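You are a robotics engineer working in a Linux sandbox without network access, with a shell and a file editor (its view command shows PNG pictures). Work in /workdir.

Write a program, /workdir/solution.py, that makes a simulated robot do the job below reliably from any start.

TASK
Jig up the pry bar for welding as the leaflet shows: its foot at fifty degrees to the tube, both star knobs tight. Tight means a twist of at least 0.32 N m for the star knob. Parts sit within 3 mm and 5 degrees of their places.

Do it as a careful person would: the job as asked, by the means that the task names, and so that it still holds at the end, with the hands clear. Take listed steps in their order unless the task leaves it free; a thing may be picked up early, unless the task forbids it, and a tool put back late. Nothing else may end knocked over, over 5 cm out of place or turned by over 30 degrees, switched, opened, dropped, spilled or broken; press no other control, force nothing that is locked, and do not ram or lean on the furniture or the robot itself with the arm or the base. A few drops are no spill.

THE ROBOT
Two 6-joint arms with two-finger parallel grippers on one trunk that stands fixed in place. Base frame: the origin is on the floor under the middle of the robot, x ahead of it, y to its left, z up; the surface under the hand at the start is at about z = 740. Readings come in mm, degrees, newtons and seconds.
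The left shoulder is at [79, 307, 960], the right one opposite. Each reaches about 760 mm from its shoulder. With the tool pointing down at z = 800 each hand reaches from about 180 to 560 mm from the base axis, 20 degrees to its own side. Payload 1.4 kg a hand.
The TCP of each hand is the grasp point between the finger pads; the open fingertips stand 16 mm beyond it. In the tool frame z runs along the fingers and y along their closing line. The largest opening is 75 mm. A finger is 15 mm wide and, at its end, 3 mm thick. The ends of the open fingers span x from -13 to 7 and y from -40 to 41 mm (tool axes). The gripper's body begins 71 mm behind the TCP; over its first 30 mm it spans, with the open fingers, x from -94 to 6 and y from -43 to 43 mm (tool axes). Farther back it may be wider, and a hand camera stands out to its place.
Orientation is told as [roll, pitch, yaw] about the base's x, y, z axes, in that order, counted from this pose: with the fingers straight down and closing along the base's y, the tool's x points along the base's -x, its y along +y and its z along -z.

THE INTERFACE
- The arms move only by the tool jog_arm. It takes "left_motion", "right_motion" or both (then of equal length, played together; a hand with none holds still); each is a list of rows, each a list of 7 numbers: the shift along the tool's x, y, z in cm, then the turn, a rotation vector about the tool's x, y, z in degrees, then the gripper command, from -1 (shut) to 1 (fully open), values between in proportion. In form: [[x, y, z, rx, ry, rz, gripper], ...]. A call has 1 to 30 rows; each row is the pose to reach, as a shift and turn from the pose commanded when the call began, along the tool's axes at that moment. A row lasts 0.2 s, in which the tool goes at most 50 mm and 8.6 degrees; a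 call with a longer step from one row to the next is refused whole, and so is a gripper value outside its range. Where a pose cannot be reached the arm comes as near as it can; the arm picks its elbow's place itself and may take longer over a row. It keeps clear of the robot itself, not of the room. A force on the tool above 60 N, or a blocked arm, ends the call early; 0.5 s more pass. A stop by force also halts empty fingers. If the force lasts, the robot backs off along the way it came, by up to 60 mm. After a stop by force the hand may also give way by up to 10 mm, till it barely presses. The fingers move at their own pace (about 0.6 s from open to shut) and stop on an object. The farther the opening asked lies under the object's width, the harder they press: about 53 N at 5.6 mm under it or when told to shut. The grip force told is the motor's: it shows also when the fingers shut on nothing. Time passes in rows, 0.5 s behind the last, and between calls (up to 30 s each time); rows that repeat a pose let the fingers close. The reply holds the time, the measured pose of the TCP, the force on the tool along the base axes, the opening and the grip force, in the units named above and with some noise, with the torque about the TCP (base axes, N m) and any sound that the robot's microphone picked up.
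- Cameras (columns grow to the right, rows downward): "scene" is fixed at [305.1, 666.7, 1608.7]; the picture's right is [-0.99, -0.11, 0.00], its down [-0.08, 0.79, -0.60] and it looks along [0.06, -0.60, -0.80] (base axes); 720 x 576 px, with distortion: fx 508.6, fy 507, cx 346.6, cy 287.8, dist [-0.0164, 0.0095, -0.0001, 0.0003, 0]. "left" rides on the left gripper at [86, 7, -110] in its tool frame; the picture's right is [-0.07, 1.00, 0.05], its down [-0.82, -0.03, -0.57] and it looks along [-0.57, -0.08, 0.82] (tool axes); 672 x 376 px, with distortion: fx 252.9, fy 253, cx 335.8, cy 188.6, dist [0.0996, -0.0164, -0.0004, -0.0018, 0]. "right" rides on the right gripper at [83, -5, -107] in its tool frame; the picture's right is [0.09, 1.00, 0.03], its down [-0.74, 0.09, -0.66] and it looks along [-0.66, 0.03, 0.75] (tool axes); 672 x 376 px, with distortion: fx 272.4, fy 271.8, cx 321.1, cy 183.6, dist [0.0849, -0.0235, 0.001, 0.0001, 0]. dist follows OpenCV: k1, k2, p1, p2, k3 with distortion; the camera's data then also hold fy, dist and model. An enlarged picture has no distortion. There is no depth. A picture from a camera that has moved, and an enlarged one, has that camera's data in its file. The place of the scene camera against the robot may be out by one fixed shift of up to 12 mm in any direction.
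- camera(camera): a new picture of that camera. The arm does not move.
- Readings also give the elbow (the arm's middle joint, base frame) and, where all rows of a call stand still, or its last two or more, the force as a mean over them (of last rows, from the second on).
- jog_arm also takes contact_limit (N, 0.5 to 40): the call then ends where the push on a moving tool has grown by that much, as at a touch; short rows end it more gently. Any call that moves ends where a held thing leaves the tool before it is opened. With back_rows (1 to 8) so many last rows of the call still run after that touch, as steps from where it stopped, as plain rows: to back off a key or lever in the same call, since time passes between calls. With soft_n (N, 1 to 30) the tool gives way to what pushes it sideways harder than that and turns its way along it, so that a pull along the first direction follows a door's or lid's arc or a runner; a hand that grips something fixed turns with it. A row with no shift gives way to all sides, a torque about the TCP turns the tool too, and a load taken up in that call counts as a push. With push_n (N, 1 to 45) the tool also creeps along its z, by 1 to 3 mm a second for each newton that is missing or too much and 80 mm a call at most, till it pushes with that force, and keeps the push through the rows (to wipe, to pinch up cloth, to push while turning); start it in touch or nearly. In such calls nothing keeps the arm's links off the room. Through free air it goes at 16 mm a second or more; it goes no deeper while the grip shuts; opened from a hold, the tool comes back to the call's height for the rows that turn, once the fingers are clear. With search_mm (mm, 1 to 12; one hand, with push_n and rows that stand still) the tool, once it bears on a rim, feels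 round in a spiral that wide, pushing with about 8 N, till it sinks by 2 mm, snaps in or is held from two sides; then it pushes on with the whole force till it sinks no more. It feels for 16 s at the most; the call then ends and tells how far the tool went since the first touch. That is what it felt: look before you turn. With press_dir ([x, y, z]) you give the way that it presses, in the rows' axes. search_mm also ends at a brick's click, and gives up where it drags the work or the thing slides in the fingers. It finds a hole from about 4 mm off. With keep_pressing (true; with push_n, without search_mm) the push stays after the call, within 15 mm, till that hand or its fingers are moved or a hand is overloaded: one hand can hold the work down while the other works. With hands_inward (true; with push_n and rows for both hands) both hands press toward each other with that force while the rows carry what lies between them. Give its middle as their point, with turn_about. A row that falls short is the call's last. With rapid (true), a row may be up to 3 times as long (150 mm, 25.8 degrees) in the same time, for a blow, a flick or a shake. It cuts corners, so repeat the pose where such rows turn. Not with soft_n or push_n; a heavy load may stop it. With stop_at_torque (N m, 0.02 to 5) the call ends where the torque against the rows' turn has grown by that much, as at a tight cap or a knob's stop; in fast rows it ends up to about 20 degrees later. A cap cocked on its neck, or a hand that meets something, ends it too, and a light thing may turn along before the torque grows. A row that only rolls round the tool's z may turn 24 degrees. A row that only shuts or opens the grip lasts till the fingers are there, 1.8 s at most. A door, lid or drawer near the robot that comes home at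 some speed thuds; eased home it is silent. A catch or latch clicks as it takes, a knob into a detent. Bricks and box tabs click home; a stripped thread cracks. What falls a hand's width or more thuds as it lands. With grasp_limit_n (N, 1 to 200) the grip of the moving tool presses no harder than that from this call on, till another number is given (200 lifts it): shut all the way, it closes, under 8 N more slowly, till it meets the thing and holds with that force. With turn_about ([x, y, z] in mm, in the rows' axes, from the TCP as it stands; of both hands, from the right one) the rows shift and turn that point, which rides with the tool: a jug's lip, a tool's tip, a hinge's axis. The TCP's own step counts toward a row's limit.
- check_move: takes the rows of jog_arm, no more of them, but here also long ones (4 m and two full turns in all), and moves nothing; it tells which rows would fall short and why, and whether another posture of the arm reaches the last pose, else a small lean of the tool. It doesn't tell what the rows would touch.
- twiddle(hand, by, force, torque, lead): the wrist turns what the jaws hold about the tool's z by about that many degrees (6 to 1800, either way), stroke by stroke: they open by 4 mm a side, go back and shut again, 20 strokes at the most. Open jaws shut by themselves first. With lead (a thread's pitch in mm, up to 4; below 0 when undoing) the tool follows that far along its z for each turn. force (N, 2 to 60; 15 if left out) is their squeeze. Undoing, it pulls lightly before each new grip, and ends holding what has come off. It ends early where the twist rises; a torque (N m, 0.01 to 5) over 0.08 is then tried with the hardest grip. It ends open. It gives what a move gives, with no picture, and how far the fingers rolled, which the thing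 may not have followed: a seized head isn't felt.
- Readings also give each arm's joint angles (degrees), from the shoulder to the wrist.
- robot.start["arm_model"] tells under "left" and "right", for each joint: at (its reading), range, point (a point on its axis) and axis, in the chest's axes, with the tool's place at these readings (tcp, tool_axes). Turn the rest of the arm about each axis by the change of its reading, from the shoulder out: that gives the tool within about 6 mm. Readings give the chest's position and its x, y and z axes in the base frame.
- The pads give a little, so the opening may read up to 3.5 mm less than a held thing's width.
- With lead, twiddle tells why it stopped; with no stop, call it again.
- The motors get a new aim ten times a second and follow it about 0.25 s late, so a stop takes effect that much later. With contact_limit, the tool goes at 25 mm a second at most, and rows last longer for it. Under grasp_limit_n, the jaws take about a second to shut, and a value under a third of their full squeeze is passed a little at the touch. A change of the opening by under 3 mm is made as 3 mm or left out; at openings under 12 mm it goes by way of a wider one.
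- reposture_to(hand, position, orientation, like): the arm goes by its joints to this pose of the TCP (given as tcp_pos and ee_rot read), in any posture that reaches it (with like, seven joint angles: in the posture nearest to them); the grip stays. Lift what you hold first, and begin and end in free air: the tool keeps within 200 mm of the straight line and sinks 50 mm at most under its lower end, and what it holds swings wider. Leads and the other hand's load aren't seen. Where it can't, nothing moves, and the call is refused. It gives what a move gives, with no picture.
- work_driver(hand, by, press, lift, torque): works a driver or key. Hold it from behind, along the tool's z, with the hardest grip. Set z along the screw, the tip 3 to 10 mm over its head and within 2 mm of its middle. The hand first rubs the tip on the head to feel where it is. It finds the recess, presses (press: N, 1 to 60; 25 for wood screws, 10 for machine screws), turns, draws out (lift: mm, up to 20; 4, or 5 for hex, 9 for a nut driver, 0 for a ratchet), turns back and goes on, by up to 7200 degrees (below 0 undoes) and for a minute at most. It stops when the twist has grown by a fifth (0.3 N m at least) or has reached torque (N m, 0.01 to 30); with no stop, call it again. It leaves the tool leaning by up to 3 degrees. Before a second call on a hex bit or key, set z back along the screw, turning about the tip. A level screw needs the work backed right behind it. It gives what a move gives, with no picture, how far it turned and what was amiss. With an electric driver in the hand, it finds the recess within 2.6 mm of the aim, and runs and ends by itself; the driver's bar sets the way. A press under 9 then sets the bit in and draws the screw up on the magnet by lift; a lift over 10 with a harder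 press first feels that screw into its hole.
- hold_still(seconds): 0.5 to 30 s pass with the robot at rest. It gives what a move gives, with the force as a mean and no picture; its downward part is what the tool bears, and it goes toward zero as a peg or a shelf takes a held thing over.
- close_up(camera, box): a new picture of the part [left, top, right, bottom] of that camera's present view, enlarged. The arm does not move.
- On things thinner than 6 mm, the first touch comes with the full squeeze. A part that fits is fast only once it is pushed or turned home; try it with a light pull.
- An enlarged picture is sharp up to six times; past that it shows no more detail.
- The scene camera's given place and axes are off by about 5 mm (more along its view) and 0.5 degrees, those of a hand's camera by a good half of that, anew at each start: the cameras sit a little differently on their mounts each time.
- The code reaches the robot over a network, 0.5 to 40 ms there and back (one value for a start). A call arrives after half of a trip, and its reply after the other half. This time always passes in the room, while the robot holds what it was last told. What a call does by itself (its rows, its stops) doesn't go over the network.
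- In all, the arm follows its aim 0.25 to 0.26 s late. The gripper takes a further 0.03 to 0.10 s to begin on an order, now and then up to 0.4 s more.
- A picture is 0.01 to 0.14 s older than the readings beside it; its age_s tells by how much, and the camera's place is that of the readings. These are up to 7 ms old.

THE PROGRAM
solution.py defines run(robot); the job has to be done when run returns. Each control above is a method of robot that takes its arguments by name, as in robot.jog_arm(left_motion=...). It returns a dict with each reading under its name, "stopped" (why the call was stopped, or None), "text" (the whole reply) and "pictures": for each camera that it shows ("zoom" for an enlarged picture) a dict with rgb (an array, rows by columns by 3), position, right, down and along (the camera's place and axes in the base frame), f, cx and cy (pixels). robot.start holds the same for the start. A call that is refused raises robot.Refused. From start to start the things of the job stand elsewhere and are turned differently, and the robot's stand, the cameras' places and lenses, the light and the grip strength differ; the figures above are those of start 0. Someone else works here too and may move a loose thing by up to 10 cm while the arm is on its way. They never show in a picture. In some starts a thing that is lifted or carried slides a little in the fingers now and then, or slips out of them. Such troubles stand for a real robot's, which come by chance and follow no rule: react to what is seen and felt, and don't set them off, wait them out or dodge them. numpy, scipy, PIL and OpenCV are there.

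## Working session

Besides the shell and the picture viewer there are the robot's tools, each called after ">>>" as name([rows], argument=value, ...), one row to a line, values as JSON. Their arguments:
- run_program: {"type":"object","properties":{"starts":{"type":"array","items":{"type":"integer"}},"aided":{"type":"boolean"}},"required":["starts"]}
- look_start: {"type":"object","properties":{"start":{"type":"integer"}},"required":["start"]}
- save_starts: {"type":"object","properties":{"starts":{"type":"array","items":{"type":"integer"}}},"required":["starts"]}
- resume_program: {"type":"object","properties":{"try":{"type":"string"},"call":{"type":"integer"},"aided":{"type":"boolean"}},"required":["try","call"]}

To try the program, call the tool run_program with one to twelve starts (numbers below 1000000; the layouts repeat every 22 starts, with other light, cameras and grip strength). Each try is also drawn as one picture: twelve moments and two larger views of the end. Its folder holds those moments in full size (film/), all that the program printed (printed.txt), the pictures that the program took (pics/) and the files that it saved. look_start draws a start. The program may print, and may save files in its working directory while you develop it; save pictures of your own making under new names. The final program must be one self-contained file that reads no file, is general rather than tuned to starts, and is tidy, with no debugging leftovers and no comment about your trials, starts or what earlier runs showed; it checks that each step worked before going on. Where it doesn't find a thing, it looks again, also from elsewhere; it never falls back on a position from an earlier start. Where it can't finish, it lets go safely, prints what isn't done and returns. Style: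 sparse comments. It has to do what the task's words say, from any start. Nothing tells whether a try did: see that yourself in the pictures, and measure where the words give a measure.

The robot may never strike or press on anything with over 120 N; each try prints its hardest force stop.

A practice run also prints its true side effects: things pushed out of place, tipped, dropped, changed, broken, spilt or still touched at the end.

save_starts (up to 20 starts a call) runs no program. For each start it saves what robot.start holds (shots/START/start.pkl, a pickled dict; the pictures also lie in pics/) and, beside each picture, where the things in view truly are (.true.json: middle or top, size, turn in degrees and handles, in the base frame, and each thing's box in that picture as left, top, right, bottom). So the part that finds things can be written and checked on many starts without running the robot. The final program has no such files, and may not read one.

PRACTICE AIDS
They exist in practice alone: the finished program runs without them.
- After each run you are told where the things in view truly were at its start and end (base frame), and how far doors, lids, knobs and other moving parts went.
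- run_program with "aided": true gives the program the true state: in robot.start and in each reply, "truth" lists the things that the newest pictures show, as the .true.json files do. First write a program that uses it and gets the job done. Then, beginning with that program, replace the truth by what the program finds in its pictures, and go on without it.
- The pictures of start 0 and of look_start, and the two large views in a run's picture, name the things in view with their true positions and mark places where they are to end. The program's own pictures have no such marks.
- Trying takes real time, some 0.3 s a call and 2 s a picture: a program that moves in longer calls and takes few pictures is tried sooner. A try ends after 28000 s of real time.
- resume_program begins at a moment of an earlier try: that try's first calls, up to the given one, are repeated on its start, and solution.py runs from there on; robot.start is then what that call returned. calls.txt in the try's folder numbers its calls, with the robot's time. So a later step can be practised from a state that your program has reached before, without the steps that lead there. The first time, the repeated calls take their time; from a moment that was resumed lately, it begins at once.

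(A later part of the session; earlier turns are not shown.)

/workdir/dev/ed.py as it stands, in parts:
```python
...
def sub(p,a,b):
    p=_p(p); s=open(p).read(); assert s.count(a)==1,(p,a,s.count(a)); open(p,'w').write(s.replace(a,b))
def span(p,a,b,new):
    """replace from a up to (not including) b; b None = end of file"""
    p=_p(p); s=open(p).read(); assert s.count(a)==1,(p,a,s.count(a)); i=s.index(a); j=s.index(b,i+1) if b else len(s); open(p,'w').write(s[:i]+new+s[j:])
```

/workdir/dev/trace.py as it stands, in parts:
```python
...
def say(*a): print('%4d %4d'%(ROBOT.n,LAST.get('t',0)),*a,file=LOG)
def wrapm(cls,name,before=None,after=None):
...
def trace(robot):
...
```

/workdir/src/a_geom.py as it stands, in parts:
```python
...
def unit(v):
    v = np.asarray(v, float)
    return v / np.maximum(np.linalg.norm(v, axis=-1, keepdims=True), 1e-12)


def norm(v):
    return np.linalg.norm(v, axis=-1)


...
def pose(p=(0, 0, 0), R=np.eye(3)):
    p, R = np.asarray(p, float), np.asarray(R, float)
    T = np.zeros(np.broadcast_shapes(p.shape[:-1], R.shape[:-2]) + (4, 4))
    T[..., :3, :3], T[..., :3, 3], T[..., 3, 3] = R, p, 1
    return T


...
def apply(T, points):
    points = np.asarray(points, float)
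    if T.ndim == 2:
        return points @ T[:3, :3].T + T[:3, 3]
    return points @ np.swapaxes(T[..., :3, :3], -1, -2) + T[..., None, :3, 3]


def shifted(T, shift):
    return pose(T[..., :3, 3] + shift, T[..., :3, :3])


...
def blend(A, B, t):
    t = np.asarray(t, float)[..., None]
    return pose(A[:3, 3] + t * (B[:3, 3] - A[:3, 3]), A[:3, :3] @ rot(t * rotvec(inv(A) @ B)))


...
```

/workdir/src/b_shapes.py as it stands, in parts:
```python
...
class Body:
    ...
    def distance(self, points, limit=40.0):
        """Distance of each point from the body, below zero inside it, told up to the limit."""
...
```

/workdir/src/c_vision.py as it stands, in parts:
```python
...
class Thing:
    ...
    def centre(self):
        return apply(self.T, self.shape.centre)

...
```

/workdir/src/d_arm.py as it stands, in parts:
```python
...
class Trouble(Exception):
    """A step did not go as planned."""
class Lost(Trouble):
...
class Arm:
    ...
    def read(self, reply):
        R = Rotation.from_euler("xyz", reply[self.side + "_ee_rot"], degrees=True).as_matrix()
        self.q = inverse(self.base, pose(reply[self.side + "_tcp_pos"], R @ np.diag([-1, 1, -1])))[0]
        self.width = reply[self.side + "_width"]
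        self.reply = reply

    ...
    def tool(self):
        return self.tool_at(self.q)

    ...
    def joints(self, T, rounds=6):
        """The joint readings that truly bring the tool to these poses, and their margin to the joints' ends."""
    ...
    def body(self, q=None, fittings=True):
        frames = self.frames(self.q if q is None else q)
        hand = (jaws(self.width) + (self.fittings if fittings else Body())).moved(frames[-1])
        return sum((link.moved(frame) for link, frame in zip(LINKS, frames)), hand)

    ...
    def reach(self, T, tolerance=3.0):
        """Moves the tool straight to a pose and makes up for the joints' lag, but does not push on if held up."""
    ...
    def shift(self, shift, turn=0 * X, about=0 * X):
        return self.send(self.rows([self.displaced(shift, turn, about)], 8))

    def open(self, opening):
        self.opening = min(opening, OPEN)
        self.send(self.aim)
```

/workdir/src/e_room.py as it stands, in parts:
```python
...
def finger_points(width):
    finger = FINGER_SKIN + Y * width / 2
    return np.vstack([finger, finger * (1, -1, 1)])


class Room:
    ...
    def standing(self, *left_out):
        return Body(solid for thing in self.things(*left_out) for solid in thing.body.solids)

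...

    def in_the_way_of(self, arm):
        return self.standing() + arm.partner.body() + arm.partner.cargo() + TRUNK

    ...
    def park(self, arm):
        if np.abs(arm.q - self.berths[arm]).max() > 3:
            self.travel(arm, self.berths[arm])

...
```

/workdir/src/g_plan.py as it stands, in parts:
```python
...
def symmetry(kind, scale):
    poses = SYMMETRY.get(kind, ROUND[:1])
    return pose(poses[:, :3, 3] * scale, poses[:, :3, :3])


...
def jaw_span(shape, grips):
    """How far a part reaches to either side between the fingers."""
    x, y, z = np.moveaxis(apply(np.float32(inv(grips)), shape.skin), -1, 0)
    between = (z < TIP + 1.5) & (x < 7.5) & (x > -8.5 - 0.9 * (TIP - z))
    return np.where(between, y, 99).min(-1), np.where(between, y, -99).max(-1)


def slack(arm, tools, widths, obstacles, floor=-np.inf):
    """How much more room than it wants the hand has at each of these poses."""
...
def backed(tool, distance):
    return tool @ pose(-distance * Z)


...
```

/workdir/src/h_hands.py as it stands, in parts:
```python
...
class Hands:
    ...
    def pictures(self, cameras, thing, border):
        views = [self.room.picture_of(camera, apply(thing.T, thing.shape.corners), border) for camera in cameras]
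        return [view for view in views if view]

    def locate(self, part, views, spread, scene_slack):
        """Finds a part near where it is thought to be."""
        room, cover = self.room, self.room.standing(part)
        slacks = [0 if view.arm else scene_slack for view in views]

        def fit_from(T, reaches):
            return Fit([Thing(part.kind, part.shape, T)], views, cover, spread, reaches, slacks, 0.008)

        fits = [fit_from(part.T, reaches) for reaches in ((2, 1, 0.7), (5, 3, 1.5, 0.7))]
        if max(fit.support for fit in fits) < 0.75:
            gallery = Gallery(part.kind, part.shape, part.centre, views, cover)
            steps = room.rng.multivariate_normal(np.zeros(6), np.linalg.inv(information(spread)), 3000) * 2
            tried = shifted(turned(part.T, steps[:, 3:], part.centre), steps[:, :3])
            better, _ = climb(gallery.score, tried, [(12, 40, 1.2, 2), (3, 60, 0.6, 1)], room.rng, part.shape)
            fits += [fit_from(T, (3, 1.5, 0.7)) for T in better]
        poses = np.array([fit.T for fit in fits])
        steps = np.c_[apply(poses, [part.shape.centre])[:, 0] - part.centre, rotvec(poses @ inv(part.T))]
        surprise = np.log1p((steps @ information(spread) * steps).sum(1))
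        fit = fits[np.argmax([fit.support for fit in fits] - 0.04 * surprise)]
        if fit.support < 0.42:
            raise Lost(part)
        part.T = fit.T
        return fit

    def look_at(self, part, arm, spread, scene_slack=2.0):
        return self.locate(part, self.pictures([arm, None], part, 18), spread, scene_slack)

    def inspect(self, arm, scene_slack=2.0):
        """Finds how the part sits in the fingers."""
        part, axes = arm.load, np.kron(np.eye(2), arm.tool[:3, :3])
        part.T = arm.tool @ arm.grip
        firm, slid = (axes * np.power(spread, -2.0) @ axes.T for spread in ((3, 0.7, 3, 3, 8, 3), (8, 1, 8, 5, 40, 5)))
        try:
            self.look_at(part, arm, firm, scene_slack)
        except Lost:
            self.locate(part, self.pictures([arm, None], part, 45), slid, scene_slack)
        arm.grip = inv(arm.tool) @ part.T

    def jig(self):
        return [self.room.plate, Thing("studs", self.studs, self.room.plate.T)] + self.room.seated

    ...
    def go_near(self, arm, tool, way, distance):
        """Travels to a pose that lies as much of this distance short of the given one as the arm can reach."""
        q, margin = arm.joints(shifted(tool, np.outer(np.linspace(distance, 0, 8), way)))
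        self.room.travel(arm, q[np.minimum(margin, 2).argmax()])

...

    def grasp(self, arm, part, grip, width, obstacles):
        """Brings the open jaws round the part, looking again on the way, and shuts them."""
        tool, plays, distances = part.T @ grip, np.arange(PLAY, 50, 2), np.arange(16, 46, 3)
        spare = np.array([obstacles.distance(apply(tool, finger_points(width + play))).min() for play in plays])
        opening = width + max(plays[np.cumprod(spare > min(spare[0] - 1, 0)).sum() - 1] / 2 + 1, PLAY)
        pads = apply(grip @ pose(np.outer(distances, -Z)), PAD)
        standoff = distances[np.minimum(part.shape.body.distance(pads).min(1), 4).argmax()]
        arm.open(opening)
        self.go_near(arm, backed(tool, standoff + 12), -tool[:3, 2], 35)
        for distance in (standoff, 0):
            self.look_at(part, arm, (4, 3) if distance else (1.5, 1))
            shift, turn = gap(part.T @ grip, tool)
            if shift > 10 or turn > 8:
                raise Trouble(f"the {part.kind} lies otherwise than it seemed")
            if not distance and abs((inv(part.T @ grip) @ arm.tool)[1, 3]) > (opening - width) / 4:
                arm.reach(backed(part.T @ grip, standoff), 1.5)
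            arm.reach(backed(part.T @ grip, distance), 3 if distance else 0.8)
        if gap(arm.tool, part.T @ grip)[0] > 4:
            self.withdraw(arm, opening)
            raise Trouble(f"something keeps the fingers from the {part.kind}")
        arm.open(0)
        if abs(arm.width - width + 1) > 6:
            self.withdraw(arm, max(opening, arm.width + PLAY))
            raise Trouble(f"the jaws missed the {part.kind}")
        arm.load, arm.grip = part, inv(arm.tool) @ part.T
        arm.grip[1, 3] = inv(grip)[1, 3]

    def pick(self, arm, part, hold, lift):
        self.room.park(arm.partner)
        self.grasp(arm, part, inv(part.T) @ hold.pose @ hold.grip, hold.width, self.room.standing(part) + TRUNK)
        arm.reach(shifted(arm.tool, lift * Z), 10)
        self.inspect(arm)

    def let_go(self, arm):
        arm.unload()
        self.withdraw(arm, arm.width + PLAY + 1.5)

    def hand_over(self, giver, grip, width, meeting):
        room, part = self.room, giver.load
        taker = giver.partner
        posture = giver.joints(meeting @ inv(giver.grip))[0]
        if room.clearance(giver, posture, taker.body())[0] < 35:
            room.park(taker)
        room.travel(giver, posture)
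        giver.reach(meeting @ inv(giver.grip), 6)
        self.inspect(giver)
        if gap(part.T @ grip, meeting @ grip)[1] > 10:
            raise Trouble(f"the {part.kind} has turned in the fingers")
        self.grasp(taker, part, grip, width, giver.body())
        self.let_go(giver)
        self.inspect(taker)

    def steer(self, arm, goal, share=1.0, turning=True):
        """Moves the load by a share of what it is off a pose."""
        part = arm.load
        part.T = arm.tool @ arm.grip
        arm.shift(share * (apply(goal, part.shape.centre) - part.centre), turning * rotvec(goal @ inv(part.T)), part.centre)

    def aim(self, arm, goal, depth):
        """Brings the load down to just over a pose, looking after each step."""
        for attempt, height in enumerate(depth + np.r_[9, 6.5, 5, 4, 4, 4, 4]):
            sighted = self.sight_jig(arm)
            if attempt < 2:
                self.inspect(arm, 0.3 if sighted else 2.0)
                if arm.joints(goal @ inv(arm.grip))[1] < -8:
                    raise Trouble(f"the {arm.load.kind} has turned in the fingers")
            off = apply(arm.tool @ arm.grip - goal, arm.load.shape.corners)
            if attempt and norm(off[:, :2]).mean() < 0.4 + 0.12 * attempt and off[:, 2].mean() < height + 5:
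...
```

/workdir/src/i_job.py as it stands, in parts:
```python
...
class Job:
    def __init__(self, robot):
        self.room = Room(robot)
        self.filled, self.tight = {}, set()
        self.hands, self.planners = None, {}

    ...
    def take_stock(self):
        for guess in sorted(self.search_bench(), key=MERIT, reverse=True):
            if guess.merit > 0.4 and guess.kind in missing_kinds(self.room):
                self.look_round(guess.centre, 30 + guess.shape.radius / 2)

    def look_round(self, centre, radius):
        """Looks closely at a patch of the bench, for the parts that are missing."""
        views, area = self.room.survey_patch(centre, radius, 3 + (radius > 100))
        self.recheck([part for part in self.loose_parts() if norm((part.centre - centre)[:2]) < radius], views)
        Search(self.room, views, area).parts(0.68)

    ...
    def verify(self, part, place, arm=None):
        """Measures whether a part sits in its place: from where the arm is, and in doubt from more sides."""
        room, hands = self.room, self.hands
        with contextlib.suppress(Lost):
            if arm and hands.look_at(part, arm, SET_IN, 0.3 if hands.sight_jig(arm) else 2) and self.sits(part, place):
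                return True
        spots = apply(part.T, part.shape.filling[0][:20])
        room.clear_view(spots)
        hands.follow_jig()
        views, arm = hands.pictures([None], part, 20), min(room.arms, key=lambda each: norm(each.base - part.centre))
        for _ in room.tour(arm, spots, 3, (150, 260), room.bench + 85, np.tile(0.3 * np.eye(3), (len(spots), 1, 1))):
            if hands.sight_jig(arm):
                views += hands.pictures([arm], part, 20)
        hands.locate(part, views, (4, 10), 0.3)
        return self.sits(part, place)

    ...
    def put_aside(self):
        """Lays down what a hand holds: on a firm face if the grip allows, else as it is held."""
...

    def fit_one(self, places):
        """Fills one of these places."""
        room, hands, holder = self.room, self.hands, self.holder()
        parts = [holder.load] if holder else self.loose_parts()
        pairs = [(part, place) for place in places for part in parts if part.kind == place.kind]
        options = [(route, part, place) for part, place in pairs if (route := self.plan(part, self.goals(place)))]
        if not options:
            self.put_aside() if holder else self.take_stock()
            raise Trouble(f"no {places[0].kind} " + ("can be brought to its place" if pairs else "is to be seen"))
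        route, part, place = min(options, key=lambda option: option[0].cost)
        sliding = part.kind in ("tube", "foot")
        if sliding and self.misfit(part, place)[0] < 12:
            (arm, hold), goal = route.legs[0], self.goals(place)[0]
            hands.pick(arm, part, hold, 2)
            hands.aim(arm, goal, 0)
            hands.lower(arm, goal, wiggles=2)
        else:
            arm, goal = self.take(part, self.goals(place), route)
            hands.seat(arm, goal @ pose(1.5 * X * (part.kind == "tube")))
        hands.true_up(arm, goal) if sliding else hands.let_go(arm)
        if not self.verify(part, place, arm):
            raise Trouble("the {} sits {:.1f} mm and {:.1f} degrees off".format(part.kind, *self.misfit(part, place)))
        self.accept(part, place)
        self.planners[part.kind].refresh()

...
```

```bash
cd /workdir && cat dev/trace.py dev/build.sh dev/lg.sh dev/t10.py dev/ed.py; cat solution.py; cat resume.txt
```

```text
"""Dev-only tracing: exec'd after the sources."""
import io
LOG=None; SHOTS=[]; ROBOT=None; JOB=None; LAST={}
def say(*a): print('%4d %4d'%(ROBOT.n,LAST.get('t',0)),*a,file=LOG)
def wrapm(cls,name,before=None,after=None):
    f=getattr(cls,name)
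    @functools.wraps(f)
    def g(*a,**k):
        if before: before(*a,**k)
        r=f(*a,**k)
        if after: after(r,*a,**k)
        return r
    setattr(cls,name,g)
def _draw(im,v,shape,T,col):
    i,_=shape.visible(apply(inv(T),v.eye)); s=shape
    a=v.project(apply(T,s.points[i]-s.tangents[i]*s.lengths[i,None]*.25)); b=v.project(apply(T,s.points[i]+s.tangents[i]*s.lengths[i,None]*.25))
    for p,q in zip(a,b):
        if max(np.abs(p).max(),np.abs(q).max())<3000: cv2.line(im,tuple(int(x*16) for x in p),tuple(int(x*16) for x in q),col,1,cv2.LINE_AA,4)
def shot(tag,fit,things):
    os.makedirs('o',exist_ok=True); ims=[]
    for v,sh in zip(fit.views,fit.shifts):
        im=v.rgb.copy()
        for t,T in things:
            if t.kind=='plate':
                for p in v.project(apply(T,MARK_POINTS*t.scale)):
                    if np.abs(p).max()<3000: cv2.circle(im,tuple(int(x*16) for x in p),10,(0,255,0),-1,cv2.LINE_AA,4)
            else: _draw(im,v,t.shape,shifted(T,sh),(255,0,255))
        im=cv2.resize(im,(672 if v.arm else 470,376),interpolation=cv2.INTER_AREA)
        ims.append(im)
    if ims:
        im=np.hstack(ims); cv2.putText(im,'%d %s %.2f'%(ROBOT.n,tag,fit.support),(4,22),0,.8,(255,255,0),2); cv2.imwrite('o/%04d_%s.jpg'%(ROBOT.n,tag),im[...,::-1])
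NAMES={'stop pin':'pin','tube saddle':'saddle','clamp strap':'strap','copper chill block':'chill','angle block':'block','handle tube':'tube','steel sleeve':'sleeve','forged bar foot':'foot','star knob':'knob','jig plate':'plate'}
def mid(p,T=None): return apply(p.T if T is None else T,(p.shape.corners.min(0)+p.shape.corners.max(0))/2)
def start_truth(): return [dict(t,kind=NAMES.get(t['name'])) for t in ROBOT.start.get('truth',[])]
def tie_truth(job):
    """the similarity that takes true places into the program's frame"""
    R=job.room; T=start_truth(); pl=[t for t in T if t['kind']=='plate']
    if not pl or hasattr(job,'tie'): return
    s=pl[0]['size'][0]/400; o=np.r_[pl[0]['centre'][:2],pl[0]['foot_top_z'][0]+PLATE_TOP*s]; O=R.plate.T[:3,3].copy(); k=R.plate.scale/s; d=[]
    for p in R.parts:
        c=[np.array(t['centre'])-o for t in T if t['kind']==p.kind]
        if c: c=min(c,key=lambda c:norm(c-mid(p)+O)); d.append(wrap(heading(mid(p)-O)-heading(c)))
    job.tie=(o,O,k*rot(np.median(d)*Z)); say('tie scale %.3f yaw %.1f'%(k,np.median(d)),(O-o).round())
def true_of(part):
    if not hasattr(JOB,'tie') or not hasattr(ROBOT,'start') or not isinstance(vars(ROBOT).get('last'),dict): return None
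    o,O,M=JOB.tie; c=[dict(t,c=O+M@(t['centre']-o)) for t in ROBOT.last.get('truth',[]) if NAMES.get(t['name'])==part.kind]
    return min(c,key=lambda t:norm(t['c']-mid(part))) if c else None
def err(part,T=None):
    t=true_of(part); T=part.T if T is None else T
    return '' if t is None else 'E%s t%d/%d'%(((mid(part,T)-t['c'])@(JOB.room.plate.T[:3,:3] if part.kind!='foot' else T[:3,:3])).round(1),round(angle_between(T[:3,2],Z)),t['tilt'])
def extra(r): return [l[:110] for l in r['text'].split('\n') if not l.startswith(('left_','right_','chest','time','left joints','right joints'))]
class _P(pickle.Pickler):
    def persistent_id(s,o):
        if o is ROBOT: return 'robot'
        if isinstance(o,type) and globals().get(o.__name__) is o and o.__module__==Job.__module__: return o.__name__
class _U(pickle.Unpickler):
    def persistent_load(s,p): return ROBOT if p=='robot' else globals()[p]
def checkpoint(*a,**k):
    if JOB is None: return
    os.makedirs('cp',exist_ok=True); _P(open('cp/%04d.pkl'%ROBOT.n,'wb')).dump({k:v for k,v in vars(JOB).items() if k!='planners'})
def restore(path):
    global JOB
    ROBOT.n=int(path[-8:-4]); JOB=Job.__new__(Job); vars(JOB).update(_U(open(path,'rb')).load()); R=JOB.room; R.shapes=part_shapes(R.plate.scale)
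    for p in R.parts: p.shape=R.shapes[p.kind]
    JOB.set_up(); return JOB
def trace(robot):
    global LOG,ROBOT
    from rec import Rec
    ROBOT=robot if type(robot).__name__=='Replay' else Rec(robot); LOG=open('log.txt','w',buffering=1); cv2.setNumThreads(1)
    def fit_after(r,s,things,views,*a,**k): s.views=views; s.things=[(t,s.motion@t.T) for t in things]; LAST['fit']=s
    wrapm(Fit,'__init__',after=fit_after)
    def job_init(r,s,*a):
        global JOB
        JOB=s
    wrapm(Job,'__init__',after=job_init)
    def rd(r,s,reply):
        LAST['t']=reply['time']; e=extra(reply)
        if e and ROBOT.n: say('   >',s.side[0],' | '.join(e))
    wrapm(Arm,'read',after=rd)
    Trouble.__init__=lambda s,*a:(Exception.__init__(s,*a),say('TROUBLE',a[0]),isinstance(s,Lost) and 'fit' in LAST and shot('lost',LAST['fit'],LAST['fit'].things))[0]
    def loc_b(s,part,*a,**k): LAST['T']=part.T
    def loc_a(fit,s,part,views,spread,sl):
        arm=next((v.arm for v in views if v.arm),None)
        R=arm.tool[:3,:3] if arm else np.eye(3); say('    see',part.kind,arm.side[0] if arm else '-','%.2f'%fit.support,(fit.found/(fit.expected+1)).round(1),'d',((part.centre-apply(LAST['T'],part.shape.centre))@R).round(1),(rotvec(part.T@inv(LAST['T']))@R).round(1),'sc %.1f'%norm(fit.shifts[-1]),'L' if sl>1 else 'S',err(part)); shot(part.kind,fit,[(part,part.T)])
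        if 1:
            pickle.dump(dict(n=ROBOT.n,prior=LAST['T'],spread=spread,true=true_of(part),found=fit.found,held=bool(arm and arm.load is part),kind=part.kind,T=part.T,scale=s.room.plate.scale,slack=sl,views=[dict(jpg=cv2.imencode('.jpg',v.rgb,[1,96])[1],f=v.f,cx=v.middle[0]+.5,cy=v.middle[1]+.5,T=v.T,arm=bool(v.arm),cover=(s.room.standing(part)+v.robot_body).between(part.centre,v.eye,part.shape.radius+15).solids) for v in views]),open('looks.pkl','ab'))
    wrapm(Hands,'locate',loc_b,loc_a)
    def sj(fit,s,arm,*a,**k):
        f=fit or LAST['fit']; p=arm.tool[:3,3]; say('    jig' if fit else '    NOJIG',arm.side[0],'%.2f %d'%(f.support,f.found.sum()),(apply(f.motion,p)-p).round(1),rotvec(f.motion).round(1)); shot('jig',f,f.things)
    wrapm(Hands,'sight_jig',after=sj)
    wrapm(Hands,'follow_jig',lambda s:LAST.update(P=s.room.plate.T),lambda r,s:LAST['P'] is s.room.plate.T or say('PLATE MOVED %.1f mm %.2f deg'%gap(LAST['P'],s.room.plate.T)))
    wrapm(Hands,'pick',lambda s,arm,part,h,l:say(' pick',part.kind,arm.side,'cost %.1f lean %d'%(h.cost,angle_between((h.pose@h.grip)[:3,2],-Z)),part.centre.round(),h.grip[:3,3].round(),h.grip[:3,2].round(1)))
    wrapm(Hands,'grasp',after=lambda r,s,arm,part,grip,width,*a:say('  grasped %.1f of %.1f'%(arm.width,width),(inv(arm.tool)@part.T@grip)[:3,3].round(1)))
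    wrapm(Hands,'hand_over',lambda s,g,*a:(checkpoint(),say(' hand over from',g.side)))
    wrapm(Hands,'seat',lambda s,arm,goal,*a:(checkpoint(),say(' seat',arm.load.kind,arm.side,'lean %d'%angle_between((goal@inv(arm.grip))[:3,2],-Z))))
    wrapm(Hands,'aim',after=lambda r,s,arm,goal,h,*a:setattr(arm.load,'T',arm.tool@arm.grip) or say('  aimed',(inv(goal)@arm.load.T)[:3,3].round(1),rotvec(inv(goal)@arm.load.T).round(1),err(arm.load)))
    def sh(r,arm,*a,**k):
        if 'goal' in LAST and arm.load: LAST['trail'].append('%.1f/%.1f'%(apply(arm.tool@arm.grip-LAST['goal'],arm.load.shape.centre)[2],(arm.tool-arm.tool_at(arm.aim))[2,3]))
    wrapm(Arm,'send',after=sh)
    wrapm(Hands,'lower',lambda s,arm,goal,*a,**k:LAST.update(goal=goal,trail=[]),lambda r,s,arm,goal,*a,**k:(LAST.pop('goal'),say('  lowered' if r<3 else '  BLOCKED',' '.join(LAST['trail']),(inv(goal)@arm.tool@arm.grip)[:3,3].round(1),arm.reply[arm.side+'_force'])))
    wrapm(Hands,'turning_arc',after=lambda r,s,*a:say(' arc',r[0].side,len(r[1]),len(r[1]) and round(angle_between(r[1][0,:3,2],-Z))))
    wrapm(Hands,'stroke',after=lambda r,s,arm,*a:say('  TIGHT' if r else '    stroke',arm.reply[arm.side+'_force'],arm.reply[arm.side+'_ft_torque']))
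    wrapm(Hands,'true_up',lambda *a:say(' true up'))
    def limit(s):
        st=len(s.filled)+len(s.tight); LAST.setdefault('seen',collections.Counter())[st]+=1; LAST.setdefault('t0',ROBOT.start['time'])
        if LAST['seen'][st]>3 or LAST.get('t',0)-LAST['t0']>1650: raise RuntimeError('DEV LIMIT')
    wrapm(Job,'advance',limit); wrapm(Job,'advance',checkpoint)
    wrapm(Job,'put_aside',lambda s:say('PUT ASIDE'))
    wrapm(Job,'take_stock',after=lambda r,s:(say('STOCK boards',len(s.room.fixtures)-2,'missing',missing_kinds(s.room)),tie_truth(s)))
    wrapm(Job,'look_round',after=lambda r,s,c,rad:say('LOOKED',c.round(),round(rad),'missing',missing_kinds(s.room)))
    wrapm(Job,'sits',after=lambda r,s,part,place:say('misfit' if r else 'MISFIT',part.kind,'%.1f mm %.1f deg'%s.misfit(part,place),(apply(inv(s.goals(place)[0]),part.centre)-part.shape.centre).round(1),err(part)))
    return ROBOT
def dev_run(robot,body):
    """Starts afresh, or from the checkpoint named in /workdir/resume.txt when the robot's clock is past zero."""
    import traceback,resource
    r=trace(robot)
    try:
        if robot.start['time']>1: job=restore('/workdir/runs/'+open('/workdir/resume.txt').read().strip())
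        else: job=Job(r); job.get_ready()
        body(job)
    except Exception: say('CRASH',traceback.format_exc(-3) if 'DEV LIMIT' not in traceback.format_exc() else 'DEV LIMIT')
    say('END cpu %d mem %d'%(time.process_time(),resource.getrusage(0).ru_maxrss//1000),len(JOB.filled),len(JOB.tight))
def print(*a,**k):
    import builtins
    if 'file' in k or LOG is None or LOG is sys.stdout: builtins.print(*a,**k)
#!/bin/bash
# build.sh final|dev
cd /workdir
if [ "$1" = final ]; then cat src/*.py > solution.py; python3 -m py_compile solution.py && wc -l solution.py
else cat > solution.py <<'E2'
exec(open('/workdir/dev/lib.py').read()); exec(open('/workdir/dev/trace.py').read())
def body(job):
    job.work()
    job.leave()
    ROBOT.camera(camera='scene')
def run(robot): dev_run(robot,body)
E2
fi
#!/bin/bash
# brief log: hides good looks
for f in /workdir/runs/$1*/log.txt; do echo "== $f"; awk '!(($3=="see" && $6>0.58) || ($3=="jig" && $5>0.65))' $f | cut -c1-${W:-170} | sed 's/  */ /g' | grep -E "${2:-.}"; done
from world import *
def go(d):
    R=world(d); out=[]; done=[]; t0=time.time(); J=Job.__new__(Job); J.room=R; J.filled={}; J.set_up(); t1=time.time()
    for step in STEPS:
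        step=list(step)
        while step:
            o=[(r,p,pl) for pl in step for p in R.parts if p.kind==pl.kind and p not in done and (r:=J.plan(p,J.goals(pl)))]
            if not o:
                out+=['NO-'+pl.kind for pl in step]
                for pl in step:
                    for p in [p for p in R.parts if p.kind==pl.kind and p not in done][:1]: p.T=J.goals(pl)[0]; done.append(p)
                break
            r,p,pl=J.first_of(o) if hasattr(J,'first_of') else min(o,key=lambda o:o[0].cost); h=r.legs[0][1]; sk=gap(h.pose,p.T@J.planners[p.kind].symmetry)[1].min()
            out.append('%s:%s%.0f%s'%(p.kind[:2],''.join(a.side[0] for a,_ in r.legs),r.cost,'/%.0f'%sk if sk>3 else '')); p.T=J.goals(pl)[0]; done.append(p); step.remove(pl)
    return d[-2:]+' '+' '.join(out)+' %.0f+%.0fs'%(t1-t0,time.time()-t1)
print('\n'.join(pmap(go,[d for d in DS if d[-2:] in sys.argv[1:]] or DS)))
import os; os.chdir('/workdir')
import glob as _g
def _p(p): return p if '/' in p or '.' in p else _g.glob('src/%s_*.py'%p)[0]
def sub(p,a,b):
    p=_p(p); s=open(p).read(); assert s.count(a)==1,(p,a,s.count(a)); open(p,'w').write(s.replace(a,b))
def span(p,a,b,new):
    """replace from a up to (not including) b; b None = end of file"""
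    p=_p(p); s=open(p).read(); assert s.count(a)==1,(p,a,s.count(a)); i=s.index(a); j=s.index(b,i+1) if b else len(s); open(p,'w').write(s[:i]+new+s[j:])
exec(open('/workdir/dev/lib.py').read()); exec(open('/workdir/dev/trace.py').read())
def body(job):
    job.work()
    job.leave()
    ROBOT.camera(camera='scene')
def run(robot): dev_run(robot,body)
029_start65/cp/0580.pkl
```

```bash
cd /workdir && grep -n "class Fit" -A130 src/c_vision.py | head -190; rm -rf runs/032*/pics runs/032*/cp; du -sh runs; ls runs | tail -20
```

```text
168:class Fit:
169-    """The rigid motion of some things that lays their edges best onto the pictures.
170-
171-    The spread (mm, degrees) or a full information matrix tells how far they may move,
172-    the slack how far each camera may be off, the doubt by what share their size may be off,
173-    and the reaches how far edges are sought in each round.
174-    """
175-
176-    def __init__(self, things, views, others=Body(), spread=(5, 10), reaches=(4, 2, 1), slack=0.0, doubt=0.0):
177-        self.centre = centre = np.mean([thing.centre for thing in things], 0)
178-        radius = max(norm(thing.centre - centre) + thing.shape.radius for thing in things)
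179-        covers = [(others + view.robot_body).between(centre, view.eye, radius + 15) for view in views]
180-        prior = block_diag(information(spread), *[
181-            np.linalg.inv((loose ** 2 + 1e-4) * np.eye(3) + doubt ** 2 * np.outer(view.eye - centre, view.eye - centre))
182-            for view, loose in zip(views, np.broadcast_to(slack, len(views)))])
183-        x = np.zeros(len(prior))
184-        self.expected, self.found, normal = np.zeros(len(views)), np.zeros(len(views)), prior
185-        for reach in reaches:
186-            blocks = []
187-            for v, (view, cover) in enumerate(zip(views, covers)):
188-                motion = shifted(self.motion_of(x), x[6 + 3 * v:9 + 3 * v])
189-                for thing in things:
190-                    sight = thing.sight(view, motion @ thing.T, cover, reach)
191-                    if sight:
192-                        points, lengths, across = sight[:3]
193-                        J = np.zeros((len(points), len(x)))
194-                        J[:, :3] = J[:, 6 + 3 * v:9 + 3 * v] = across
195-                        J[:, 3:6] = np.radians(np.cross(points - apply(motion, centre), across))
196-                        blocks.append((v, J, lengths, *sight[3:]))
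197-            step = np.zeros(len(x))
198-            for share in (0.7, 0.45, 0.3, 0.2):
199-                normal, pull = prior.copy(), -prior @ x
200-                self.expected[:], self.found[:] = 0, 0
201-                for v, J, lengths, offsets, strength, pixel in blocks:
202-                    misses = offsets - (J @ step)[:, None]
203-                    merit = strength / (1 + (misses / (share * reach + 0.7 * pixel[:, None])) ** 2) ** 2
204-                    best = np.arange(len(J)), merit.argmax(1)
205-                    weight = merit[best] * lengths / 10 / ((0.3 * pixel) ** 2 + 0.1 ** 2)
206-                    normal += J.T @ (J * weight[:, None])
207-                    pull += J.T @ (weight * offsets[best])
208-                    self.expected[v] += lengths.sum()
209-                    self.found[v] += lengths @ (strength / (1 + (misses / (0.5 + 0.6 * pixel[:, None])) ** 4)).max(1)
210-                step = np.linalg.solve(normal, pull)
211-            x[3:6], step[3:6] = rotvec(rot(step[3:6]) @ rot(x[3:6])), 0
212-            x += step
213-        self.motion, self.shifts = self.motion_of(x), x[6:].reshape(-1, 3)
214-        self.T = self.motion @ things[0].T
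215-        self.covariance = np.linalg.inv(normal)[:6, :6]
216-        self.support = self.found.sum() / (self.expected.sum() + 10)
217-
218-    def motion_of(self, x):
219-        return shifted(turned(np.eye(4), x[3:6], self.centre), x[:3])
220-
221-
222-def tint(*ramps):
223-    """How well a colour suits a thing: a product of ramps over log(red / green) and log(green / blue)."""
224-    def share(rgb):
225-        red, green, blue = np.moveaxis(np.log(rgb + np.float32(10)), -1, 0)
226-        return np.prod([np.clip((a * (red - green) + b * (green - blue) - start) / (full - start), 0, 1)
227-                        for a, b, start, full in ramps], 0)
228-    return share
229-
230-
231-def darkness(image, *windows):
232-    """How much darker each pixel is than its surroundings, in each of these windows at least."""
233-    light = np.log(functools.reduce(np.maximum, cv2.split(image)) + np.float32(10))
234-    return np.min([cv2.morphologyEx(light, cv2.MORPH_BLACKHAT, np.uint8(window)) for window in windows], 0)
235-
236-
237-def hollow(image):
238-    return np.clip(2 * darkness(image, np.ones((1, 25)), np.ones((25, 1)), np.eye(19), np.eye(19)[::-1]) - 0.6, 0, 1)
239-
240-
241-def dusky(image):
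242-    return np.clip(4 * darkness(image, np.ones((45, 45))) - 0.4, 0, 1)
243-
244-
245-def blackish(rgb):
246-    top = np.maximum(np.maximum(rgb[..., 0], rgb[..., 1]), rgb[..., 2])
247-    return tint((1, 1, 0.5, 0.25), (1, 1, -0.4, -0.2), (1, 0, -0.25, -0.12))(rgb) / (1 + (top / 150) ** 6)
248-
249-
250-COLOURS = {
251-    "finger": lambda rgb: 1 / (1 + (rgb.max(-1) / 80) ** 4),
252-    "pin": tint((1, -0.6, 0.25, 0.7)),
253-    "chill": tint((1, 0, 0.25, 0.6), (-0.35, 1, -0.05, 0.15)),
254-    "strap": tint((-1, 0, 0.0, 0.22), (0, 1, -0.05, 0.1)),
255-    "saddle": tint((-1, -1, 0.1, 0.4), (0, -1, -0.05, 0.08)),
256-    "block": tint((-0.7, 1, 0.35, 0.85)),
257-    "knob": blackish,
258-}
259-
260-
261-def edge_pixels(image, mask=1):
262-    """The pixels on edges, the weakest first, with the slope across each and its strength."""
263-    dx, dy = (cv2.Sobel(np.log(image + 25), -1, *order) * 1000 for order in ((1, 0), (0, 1)))
264-    rows, columns = np.nonzero(cv2.Canny(np.int16(dx), np.int16(dy), 90, 160, L2gradient=True) * mask)
265-    slopes = np.stack([dx[rows, columns], dy[rows, columns]], -1)
266-    slopes = slopes[np.arange(len(rows)), norm(slopes).argmax(1)]
267-    order = np.argsort(norm(slopes))
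268-    return np.c_[columns, rows][order], slopes[order], (norm(slopes) / np.hypot(norm(slopes), 300))[order]
269-
270-
271-class Evidence:
272-    """What several pictures agree on in a box of space, cell by cell: colours, and level edges by direction."""
273-
274-    CELL, WAYS = 4.0, 12
275-
276-    def __init__(self, views, low, high, cover):
277-        self.low = np.asarray(low, float)
278-        self.size = np.ceil((high - self.low) / self.CELL).astype(int) + 1
279-        self.heights = self.low[2] + self.CELL * np.arange(self.size[2])
280-        self.views, self.masks, self.polls, self.taken = views, [], {}, np.zeros(self.size[::-1], bool)
281-        for view in views:
282-            pixels = np.stack(np.meshgrid(*[(np.arange(n // 8) + 0.5) * n / (n // 8) for n in view.size]), -1)
283-            spots = view.ground(pixels, low[2]).reshape(-1, 3)
284-            hidden = (view.robot_body + cover).hides(spots, view.eye, -4) | (unit(view.eye - spots)[:, 2] < 0.45)
285-            self.masks.append(cv2.resize(np.uint8(~hidden).reshape(pixels.shape[:2]), tuple(view.size)))
286-        self.count = self.gather(np.float32(mask[::2, ::2]) for mask in self.masks) + 0.7
287-        self.unexplained = [mask.copy() for mask in self.masks]
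288-
289-    def explain(self, thing):
290-        """Leaves a known thing's space and edges out of further searches."""
291-        body = thing.body
292-        ranges = [np.arange(a - 4, b + 8, self.CELL) for a, b in zip(body.low.min(0), body.high.max(0))]
293-        cells = self.cells(np.stack(np.meshgrid(*ranges), -1)).ravel()
294-        self.taken.put(cells[body.distance(self.middles(cells), 3) < 2], True)
295-        for view, mask in zip(self.views, self.unexplained):
296-            thing.blot_edges(mask, view)
297-        vars(self).pop("edges", None)
298-
9.7G	runs
025_start56
026_start56
027_start56
028_start56
029_start47
029_start65
030_start65
031_start44
031_start47
031_start48
031_start52
031_start53
032_start47
032_start48
032_start52
032_start54
032_start55
032_start58
032_start59
032_start60
```

```bash
cd /workdir && cat > /tmp/e.py <<'E'
exec(open('/workdir/dev/ed.py').read())
sub('h','''        if fit.support < 0.42:
            raise Lost(part)
''','''        near = [bool(view.arm) for view in views]
        if fit.support < 0.42 or fit.found[near].sum() < 0.42 * fit.expected[near].sum() - 5:
            raise Lost(part)
''')
span('h','    def inspect(self','    def jig(self','''    def inspect(self, arm, scene_slack=2.0, doubt=(3, 0.7, 3, 3, 8, 3)):
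        """Finds how the part sits in the fingers."""
        part, axes = arm.load, np.kron(np.eye(2), arm.tool[:3, :3])
        part.T = arm.tool @ arm.grip
        firm, slid = (axes * np.power(spread, -2.0) @ axes.T for spread in (doubt, np.add(doubt, (5, 0.3, 5, 2, 32, 2))))
        try:
            self.look_at(part, arm, firm, scene_slack)
        except Lost:
            self.locate(part, self.pictures([arm, None], part, 45), slid, scene_slack)
        arm.grip = inv(arm.tool) @ part.T

''')
sub('h','def grasp(self, arm, part, grip, width, obstacles):','def grasp(self, arm, part, grip, width, obstacles, give=0.0):')
sub('h','if abs(arm.width - width + 1) > 6:','if not width - give - 7 < arm.width < width + 5:')
span('h','    def pick(self','    def let_go(self','''    def pick(self, arm, part, hold, lift):
        grip, squares = inv(part.T) @ hold.pose @ hold.grip, symmetry(part.kind, self.room.plate.scale) @ hold.grip
        skews = gap(squares, grip)[1]
        grips = blend(squares[skews.argmin()], grip, np.linspace(0, 1, 7))
        low, high = jaw_span(part.shape, grips)
        self.room.park(arm.partner)
        self.grasp(arm, part, grip, hold.width, self.room.standing(part) + TRUNK, np.ptp(high - low))
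        arm.reach(shifted(arm.tool, lift * Z), 10)
        if skews.min() > 3:
            # The opening tells how far the jaws have turned the part square to them.
            best = np.abs(high - low - arm.width).argmin()
            arm.grip = shifted(inv(grips[best]), -(low + high)[best] / 2 * Y)
            self.inspect(arm, doubt=(4, 2, 4, 10, 10, 10))
        self.inspect(arm)

    def drag(self, arm, part):
        """Draws a part that no grip can reach nearer, with the fingertips on its top."""
        obstacles, inward = self.room.standing(part), unit((arm.base - part.centre) * (1, 1, 0))
        pulls = np.multiply.outer(np.arange(10, 80, 10), rot(np.outer(np.arange(-60, 61, 15), Z)) @ inward)
        free = obstacles.distance(apply(shifted(part.T, pulls + 6 * Z), part.shape.skin)).min(-1) > 2
        pull = pulls.reshape(-1, 3)[(free.cumprod(0) * (pulls @ inward)).argmax()]
        leans = rot(np.outer(np.arange(100, 170, 3), np.cross(inward, Z)))
        tools = backed(pose(part.centre - 4 * inward, leans)[:, None] @ ROUND, TIP).reshape(-1, 4, 4)
        tools[:, 2, 3] += part.body.high[:, 2].max() - apply(tools, finger_points(0))[..., 2].min(1)
        ends = np.array([tools, shifted(tools, pull)])
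        spare = np.min([*arm.joints(ends)[1]] + [slack(arm, end, 0, obstacles, self.room.bench) for end in ends], 0)
        if spare.max() < -2 or not free[0].any():
            raise Trouble(f"the {part.kind} is out of reach")
        touch = shifted(tools[spare.argmax()], -part.centre)
        self.room.park(arm.partner)
        arm.open(0)
        self.go_near(arm, shifted(touch, part.centre + 25 * Z), Z, 10)
        self.look_at(part, arm, (4, 3))
        arm.reach(shifted(touch, part.centre + 5 * Z))
        for step in (-13 * Z, pull, 45 * Z):
            arm.shift(step)
        part.T = shifted(part.T, pull)
        arm.open(OPEN)

''')
sub('i','''        self.filled, self.tight = {}, set()
''','''        self.filled, self.tight, self.awkward = {}, set(), collections.Counter()
''')
sub('i','''    def fit_one(self, places):
''','''    def loosen(self, part):
        """Deals with a part for which no way is found: looks at it more closely, and then draws it nearer."""
        arm = self.room.nearest_arm(part.centre)
        self.awkward[part] += 1
        if self.awkward[part] % 3 == 2 and norm((part.centre - arm.base)[:2]) > 600:
            self.hands.drag(arm, part)
        elif self.awkward[part] % 3 != 1:
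            return self.take_stock()
        self.look_round(part.centre, 70 + part.shape.radius / 2)

    def fit_one(self, places):
''')
sub('i','''            self.put_aside() if holder else self.take_stock()
''','''            self.put_aside() if holder else self.loosen(pairs[0][0]) if pairs else self.take_stock()
''')
sub('i','min(room.arms, key=lambda each: norm(each.base - part.centre))','room.nearest_arm(part.centre)')
sub('e','''    def in_the_way_of(self, arm):
''','''    def nearest_arm(self, spot):
        return min(self.arms, key=lambda arm: norm(arm.base - spot))

    def in_the_way_of(self, arm):
''')
sub('dev/trace.py',"if e and ROBOT.n: say","if e and ROBOT.n and LAST.get('said')!=ROBOT.n: LAST['said']=ROBOT.n; say")
sub('dev/trace.py',"    wrapm(Hands,'true_up'","    wrapm(Hands,'drag',lambda s,arm,p:say('DRAG',arm.side,p.kind,p.centre.round()))\n    wrapm(Hands,'true_up'")
E
python3 /tmp/e.py; cat dev/world.py; cat dev/rec.py; cat src/f_search.py; cd dev; python3 top.py 62
```

```text
from cache import *
def world(d):
    f='/tmp/room_%s.pkl'%d[-2:]
    W=pickle.load(open('/workdir/worlds/world_%s.pkl'%d[-2:],'rb')); L=load(d,False); r=Stub(); r.start=dict(L[0][2],pictures={k:dict(p,rgb=cv2.imdecode(p['rgb'],1)) for k,p in L[0][2]['pictures'].items()})
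    R=Room(r); R.fixtures=W['fixtures']; R.plate,R.leaflet=R.fixtures[:2]; R.bench=R.plate.T[2,3]-PLATE_TOP*R.plate.scale; R.shapes=part_shapes(R.plate.scale)
    R.parts=[Thing(k,R.shapes[k],T) for k,T in W['parts']]
    for a,e in zip(R.arms,W['err']): a.error[:22]=e[:22]; a.error[22:len(e)-1]=e[22:-1]
    for a in R.arms: R.berths[a]=a.q=a.aim=R.choose_berth(a,R.likely_spots(200))
    return R
STEPS_=[('chill',CHILL_HOLE,0,0)]+[('saddle',h,0,0) for h in SADDLE_HOLES]+[('pin',h,0,0) for h in PIN_HOLES]+[('block',BLOCK_HOLES[0],0,0),('tube',CHILL_HOLE,15,0),('sleeve',CHILL_HOLE,15,0),('foot',(86.6,-74.4),0,50)]+[('strap',h,0,0) for h in STUDS]+[('knob',h,52,0) for h in STUDS]
import pickle, time, os, numpy as np, cv2
class Rec:
    """Wraps the robot and appends every call with its reply to rec.pkl (pictures as png)."""
    def __init__(s, robot):
        s._r=robot; s.start=robot.start; s.Refused=robot.Refused; s._f=open('rec.pkl','wb'); s.n=0; s.real=0
        s._put('start',{},robot.start)
    def _put(s,name,kw,r):
        if isinstance(r,dict):
            r=dict(r); r['pictures']={k:dict(p,rgb=cv2.imencode('.png',p['rgb'])[1]) for k,p in r.get('pictures',{}).items()}
        pickle.dump((name,kw,r),s._f); s._f.flush()
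    def __getattr__(s,name):
        fn=getattr(s._r,name)
        def call(**kw):
            s.n+=1; t=time.time()
            try: r=fn(**kw)
            except s.Refused as e:
                s._put(name,kw,'REFUSED '+str(e)); raise
            s.real+=time.time()-t
            s._put(name,kw,r); s.last=r; return r
        return call
def load(d, decode=True):
    out=[]
    with open(os.path.join(d,'rec.pkl'),'rb') as f:
        while True:
            try: name,kw,r=pickle.load(f)
            except (EOFError,pickle.UnpicklingError): break
            if decode and isinstance(r,dict):
                for p in r['pictures'].values(): p['rgb']=cv2.imdecode(p['rgb'],1)
            out.append((name,kw,r))
    return out
def rdir(n):
    import glob
    return glob.glob('/workdir/runs/%03d_*'%int(n))[0]
class End(BaseException): pass
class Replay:
    """Feeds a recording back to the program; ends where the program asks for something else."""
    class Refused(Exception): pass
    def __init__(s,d,stop=10**9,strict=True):
        s.L=load(d,False); s.n=0; s.stop=stop; s.strict=strict; s.start=s._get(0); s.real=0
    def _get(s,i):
        r=s.L[i][2]
        if isinstance(r,str): raise s.Refused(r)
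        s.last=dict(r,pictures={k:dict(p,rgb=cv2.imdecode(p['rgb'],1)) for k,p in r['pictures'].items()}); return s.last
    def __getattr__(s,name):
        def call(**kw):
            if s.n+1>=min(len(s.L),s.stop+1): raise End('end at %d'%s.n)
            n,k,_=s.L[s.n+1]
            same=n==name and k.keys()==kw.keys() and all(k[a]==kw[a] if isinstance(k[a],str) else (not s.strict or np.shape(k[a])==np.shape(kw[a]) and np.allclose(k[a],kw[a],atol=8 if a=='box' else .3)) for a in k)
            if not same: raise End('diverged at %d: %s %s'%(s.n+1,name,n))
            s.n+=1; return s._get(s.n)
        return call


# ------------------------------------------------------------ finding things

MERIT, SUPPORT = operator.attrgetter("merit"), operator.attrgetter("support")


def best_views(views, centre, radius, cover, count=6):
    """The pictures that show a place best, each from another side."""
    spots = centre + at_height(np.vstack([circle(radius, 6), circle(radius / 2, 6)]))
    ranked, chosen = [], []
    for view in views:
        inside, ray = view.inside(view.project(spots), 6), view.eye - centre
        if inside.any():
            seen = inside & ~(cover + view.robot_body).hides(spots + 25 * unit(ray), view.eye)
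            ranked.append((seen.mean() * min(view.f / norm(ray), 1.6) * min(unit(ray)[2] / 0.6, 1) ** 2, view, inside))
    for quality, view, inside in sorted(ranked, key=lambda row: -row[0]):
        shown = np.any([inside & False] + [other for earlier, other in chosen if norm(earlier.eye - view.eye) < 3], 0)
        if quality > 0.2 and (inside & ~shown).mean() > 0.2:
            chosen.append((view, inside))
    return [view for view, _ in chosen[:count]]


def plausible(shape, floor, known, centre):
    """A penalty for poses that sink into something or hang in the air."""
    near = known.between(centre, centre + Z, shape.radius + 60)
    probes = shape.skin[distinct(shape.skin, 30, shape.radius / 2.5)]

    def penalty(poses):
        points = apply(poses, probes)
        lowest = np.minimum(points[..., 2] - floor, near.distance(points, 20)).min(1)
        return 0.02 * np.maximum(-lowest - 3, 0) + 0.005 * np.clip(lowest - 5, 0, 15)

    return penalty


def resting_poses(room, shape, spot, leeway, count):
    """Random poses near a spot, most of them lying flat on whatever is there."""
    rng = room.rng
    rests, tilts = (np.array(column) for column in zip(*shape.rests))
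    R = rests[rng.choice(len(rests), count, p=tilts / tilts.sum()), :3, :3]
    R[::4], R[1::4] = rot(rng.normal(0, 300, (len(R[::4]), 3))), np.eye(3)
    R[::3] = rot(rng.normal(0, 10, (len(R[::3]), 3))) @ R[::3]
    R = rot(rng.uniform(0, 360, (count, 1)) * Z) @ R
    poses = pose(spot + rng.normal(0, leeway, (count, 3)) - R @ shape.centre, R)
    lowest = (poses[:, 2, :3] @ shape.corners.T).min(1) + poses[:, 2, 3]
    poses[1::2, 2, 3] += room.top_at(spot) - lowest[1::2]
    return poses


def match(room, kind, shape, poses, views, known):
    """The best fit of a thing that can be reached from some rough poses; its merit tells how sure it is."""
    centres = apply(poses, [shape.centre])[:, 0]
    spot, turn = centres.mean(0), min(300 / shape.radius, 10)
    leeway = 15 + np.percentile(norm(centres - spot), 90)
    gallery = Gallery(kind, shape, spot, best_views(views, spot, shape.radius, known), known, leeway)
    penalty = plausible(shape, room.bench, known, spot)
    stages = [(70, 25, 3.5, 1.3 * turn), (35, 30, 2.5, turn), (16, 40, 1.6, 0.7 * turn), (8, 50, 1, 0.4 * turn),
              (3, 60, 0.6, 0.25 * turn)]
    poses, scores = climb(lambda tried: gallery.score(tried) - penalty(tried), poses, stages, room.rng, shape)
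    things = [Thing(kind, shape, T) for T in poses]
    for thing, score in zip(things, scores):
        if score > max(0.12, 0.85 * scores[0]):
            near = best_views(views, thing.centre, shape.radius, known)
            fit = Fit([thing], near, known, slack=1.0)
            thing.T = fit.T
            sunk = (known.distance(apply(fit.T, shape.filling[0][:100])) < -2).mean()
            support = fit.found.sum() / (fit.expected.sum() + 0.6 * shape.aspects[3].mean())
            thing.merit = support + 0.4 * min(score, 0.5) - 2 * sunk - max(0.3 - thing.paint_share(near, known), 0)
    return max(things, key=MERIT)


KIT = {"block": 1, "strap": 2, "saddle": 2, "pin": 3, "tube": 1, "knob": 2, "chill": 1, "foot": 1, "sleeve": 1}


class Search:
    """Looks for things in some pictures of a part of the bench."""

    def __init__(self, room, views, area=AREA):
        self.room, self.views = room, views
        low, high = at_height(area[0], room.bench - 4), at_height(area[1], room.bench + 104)
        self.evidence = Evidence(views, low, high, room.leaflet.body)
        for thing in room.things(room.leaflet):
            self.evidence.explain(thing)

    def within(self, reach, height=-9.0):
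        """A test for spots that lie over or near the things known so far."""
        known, bench = self.room.standing(self.room.leaflet), self.room.bench

        def test(spots):
            near = known.distance(at_height(spots[:, :2], bench + 10), reach + 1) < reach
            return near & (np.minimum(known.distance(spots, 15), spots[:, 2] - bench) > height) if height > 0 else near

        return test

    def proposals(self, kind, shape, reach):
        """Sets of rough poses: at blobs of the thing's colour, at dark holes, and along level edges."""
        room, evidence, wanted = self.room, self.evidence, self.within(reach)
        if kind in COLOURS:
            for spot in evidence.blobs(COLOURS[kind], shape.radius, wanted, 10):
                yield resting_poses(room, shape, spot, 3 + shape.radius / 7, int(4 * shape.radius ** 2))
        if shape.mouths:
            for spot in evidence.blobs(hollow, 14, self.within(reach, 10), 20):
                R = rot(room.rng.normal(0, 6, (2000, 3))) @ rot(room.rng.uniform(0, 360, (2000, 1)) * Z)
                yield pose(spot + room.rng.normal(0, (1.5, 1.5, 4), (2000, 3)) - R @ shape.mouths[1], R)
        rests = [T for T, tilt in shape.rests if tilt > 12] + [np.eye(4)]
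        flips = turned(np.eye(4), np.array([0 * X, 180 * X, 180 * Y, 180 * Z]), shape.centre)
        for T in evidence.level_poses(shape, rests, room.bench + np.r_[-4, 45], wanted, 12, room.rng):
            yield T @ flips
        if kind not in COLOURS:
            for spot in evidence.blobs(dusky, min(shape.radius, 50), self.within(reach, 10), 8):
                yield resting_poses(room, shape, spot, 3 + shape.radius / 7, 15000)

    def part(self, kind, reach, sure):
        """The likeliest further part of a kind, no farther than the reach from the things known."""
        room, shape = self.room, self.room.shapes[kind]
        best, known = Thing(kind, shape, room.plate.T), room.standing()
        for poses in self.proposals(kind, shape, reach):
            thing = match(room, kind, shape, poses, self.views, known)
            if 0.45 < thing.merit < 0.85:
                again = match(room, kind, shape, resting_poses(room, shape, thing.centre, 7, 6000), self.views, known)
                thing = max(thing, again, key=MERIT)
            best = max(best, thing, key=MERIT)
            if best.merit > sure:
                break
        return best

    def board(self, shapes, sure):
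        """Finds a board, of one of these shapes, that lies flat on the bench."""
        room, known = self.room, self.room.standing()
        for _ in range(3):
            found = []
            for shape in shapes:
                heights = room.bench + np.r_[-6, 6]
                seeds = self.evidence.level_poses(shape, [np.eye(4)], heights, self.within(400), 4, room.rng)
                for T, turn in itertools.product(seeds, (0, 180)):
                    board = Thing("board", shape, pose(at_height(T[:2, 3], room.bench)) @ spin(heading(T[:3, 0]) + turn))
                    views = best_views(self.views, board.centre, 120, known)
                    fit = Fit([board], views, known, FLAT, (10, 5, 2), [3.0 * bool(view.arm) for view in views])
                    board.T, board.merit = fit.T, fit.found.sum() / (fit.expected.sum() + 1000)
                    found += [board] * int(board.merit > sure)
            if found:
                return self.accept(max(found, key=MERIT), room.fixtures)
        return None

    def accept(self, thing, among):
        among.append(thing)
        self.evidence.explain(thing)
        return thing

    def parts(self, sure):
        """Adds the missing parts that it is sure of; returns the best guesses for the others."""
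        guesses = []
        for reach in (150, 400):
            guesses = []
            for kind in missing_kinds(self.room):
                if not any(guess.kind == kind for guess in guesses):
                    thing = self.part(kind, reach, sure)
                    self.accept(thing, self.room.parts) if thing.merit > sure else guesses.append(thing)
        return guesses


def missing_kinds(room):
    return [kind for kind, count in KIT.items() for _ in range(count - sum(part.kind == kind for part in room.parts))]
```

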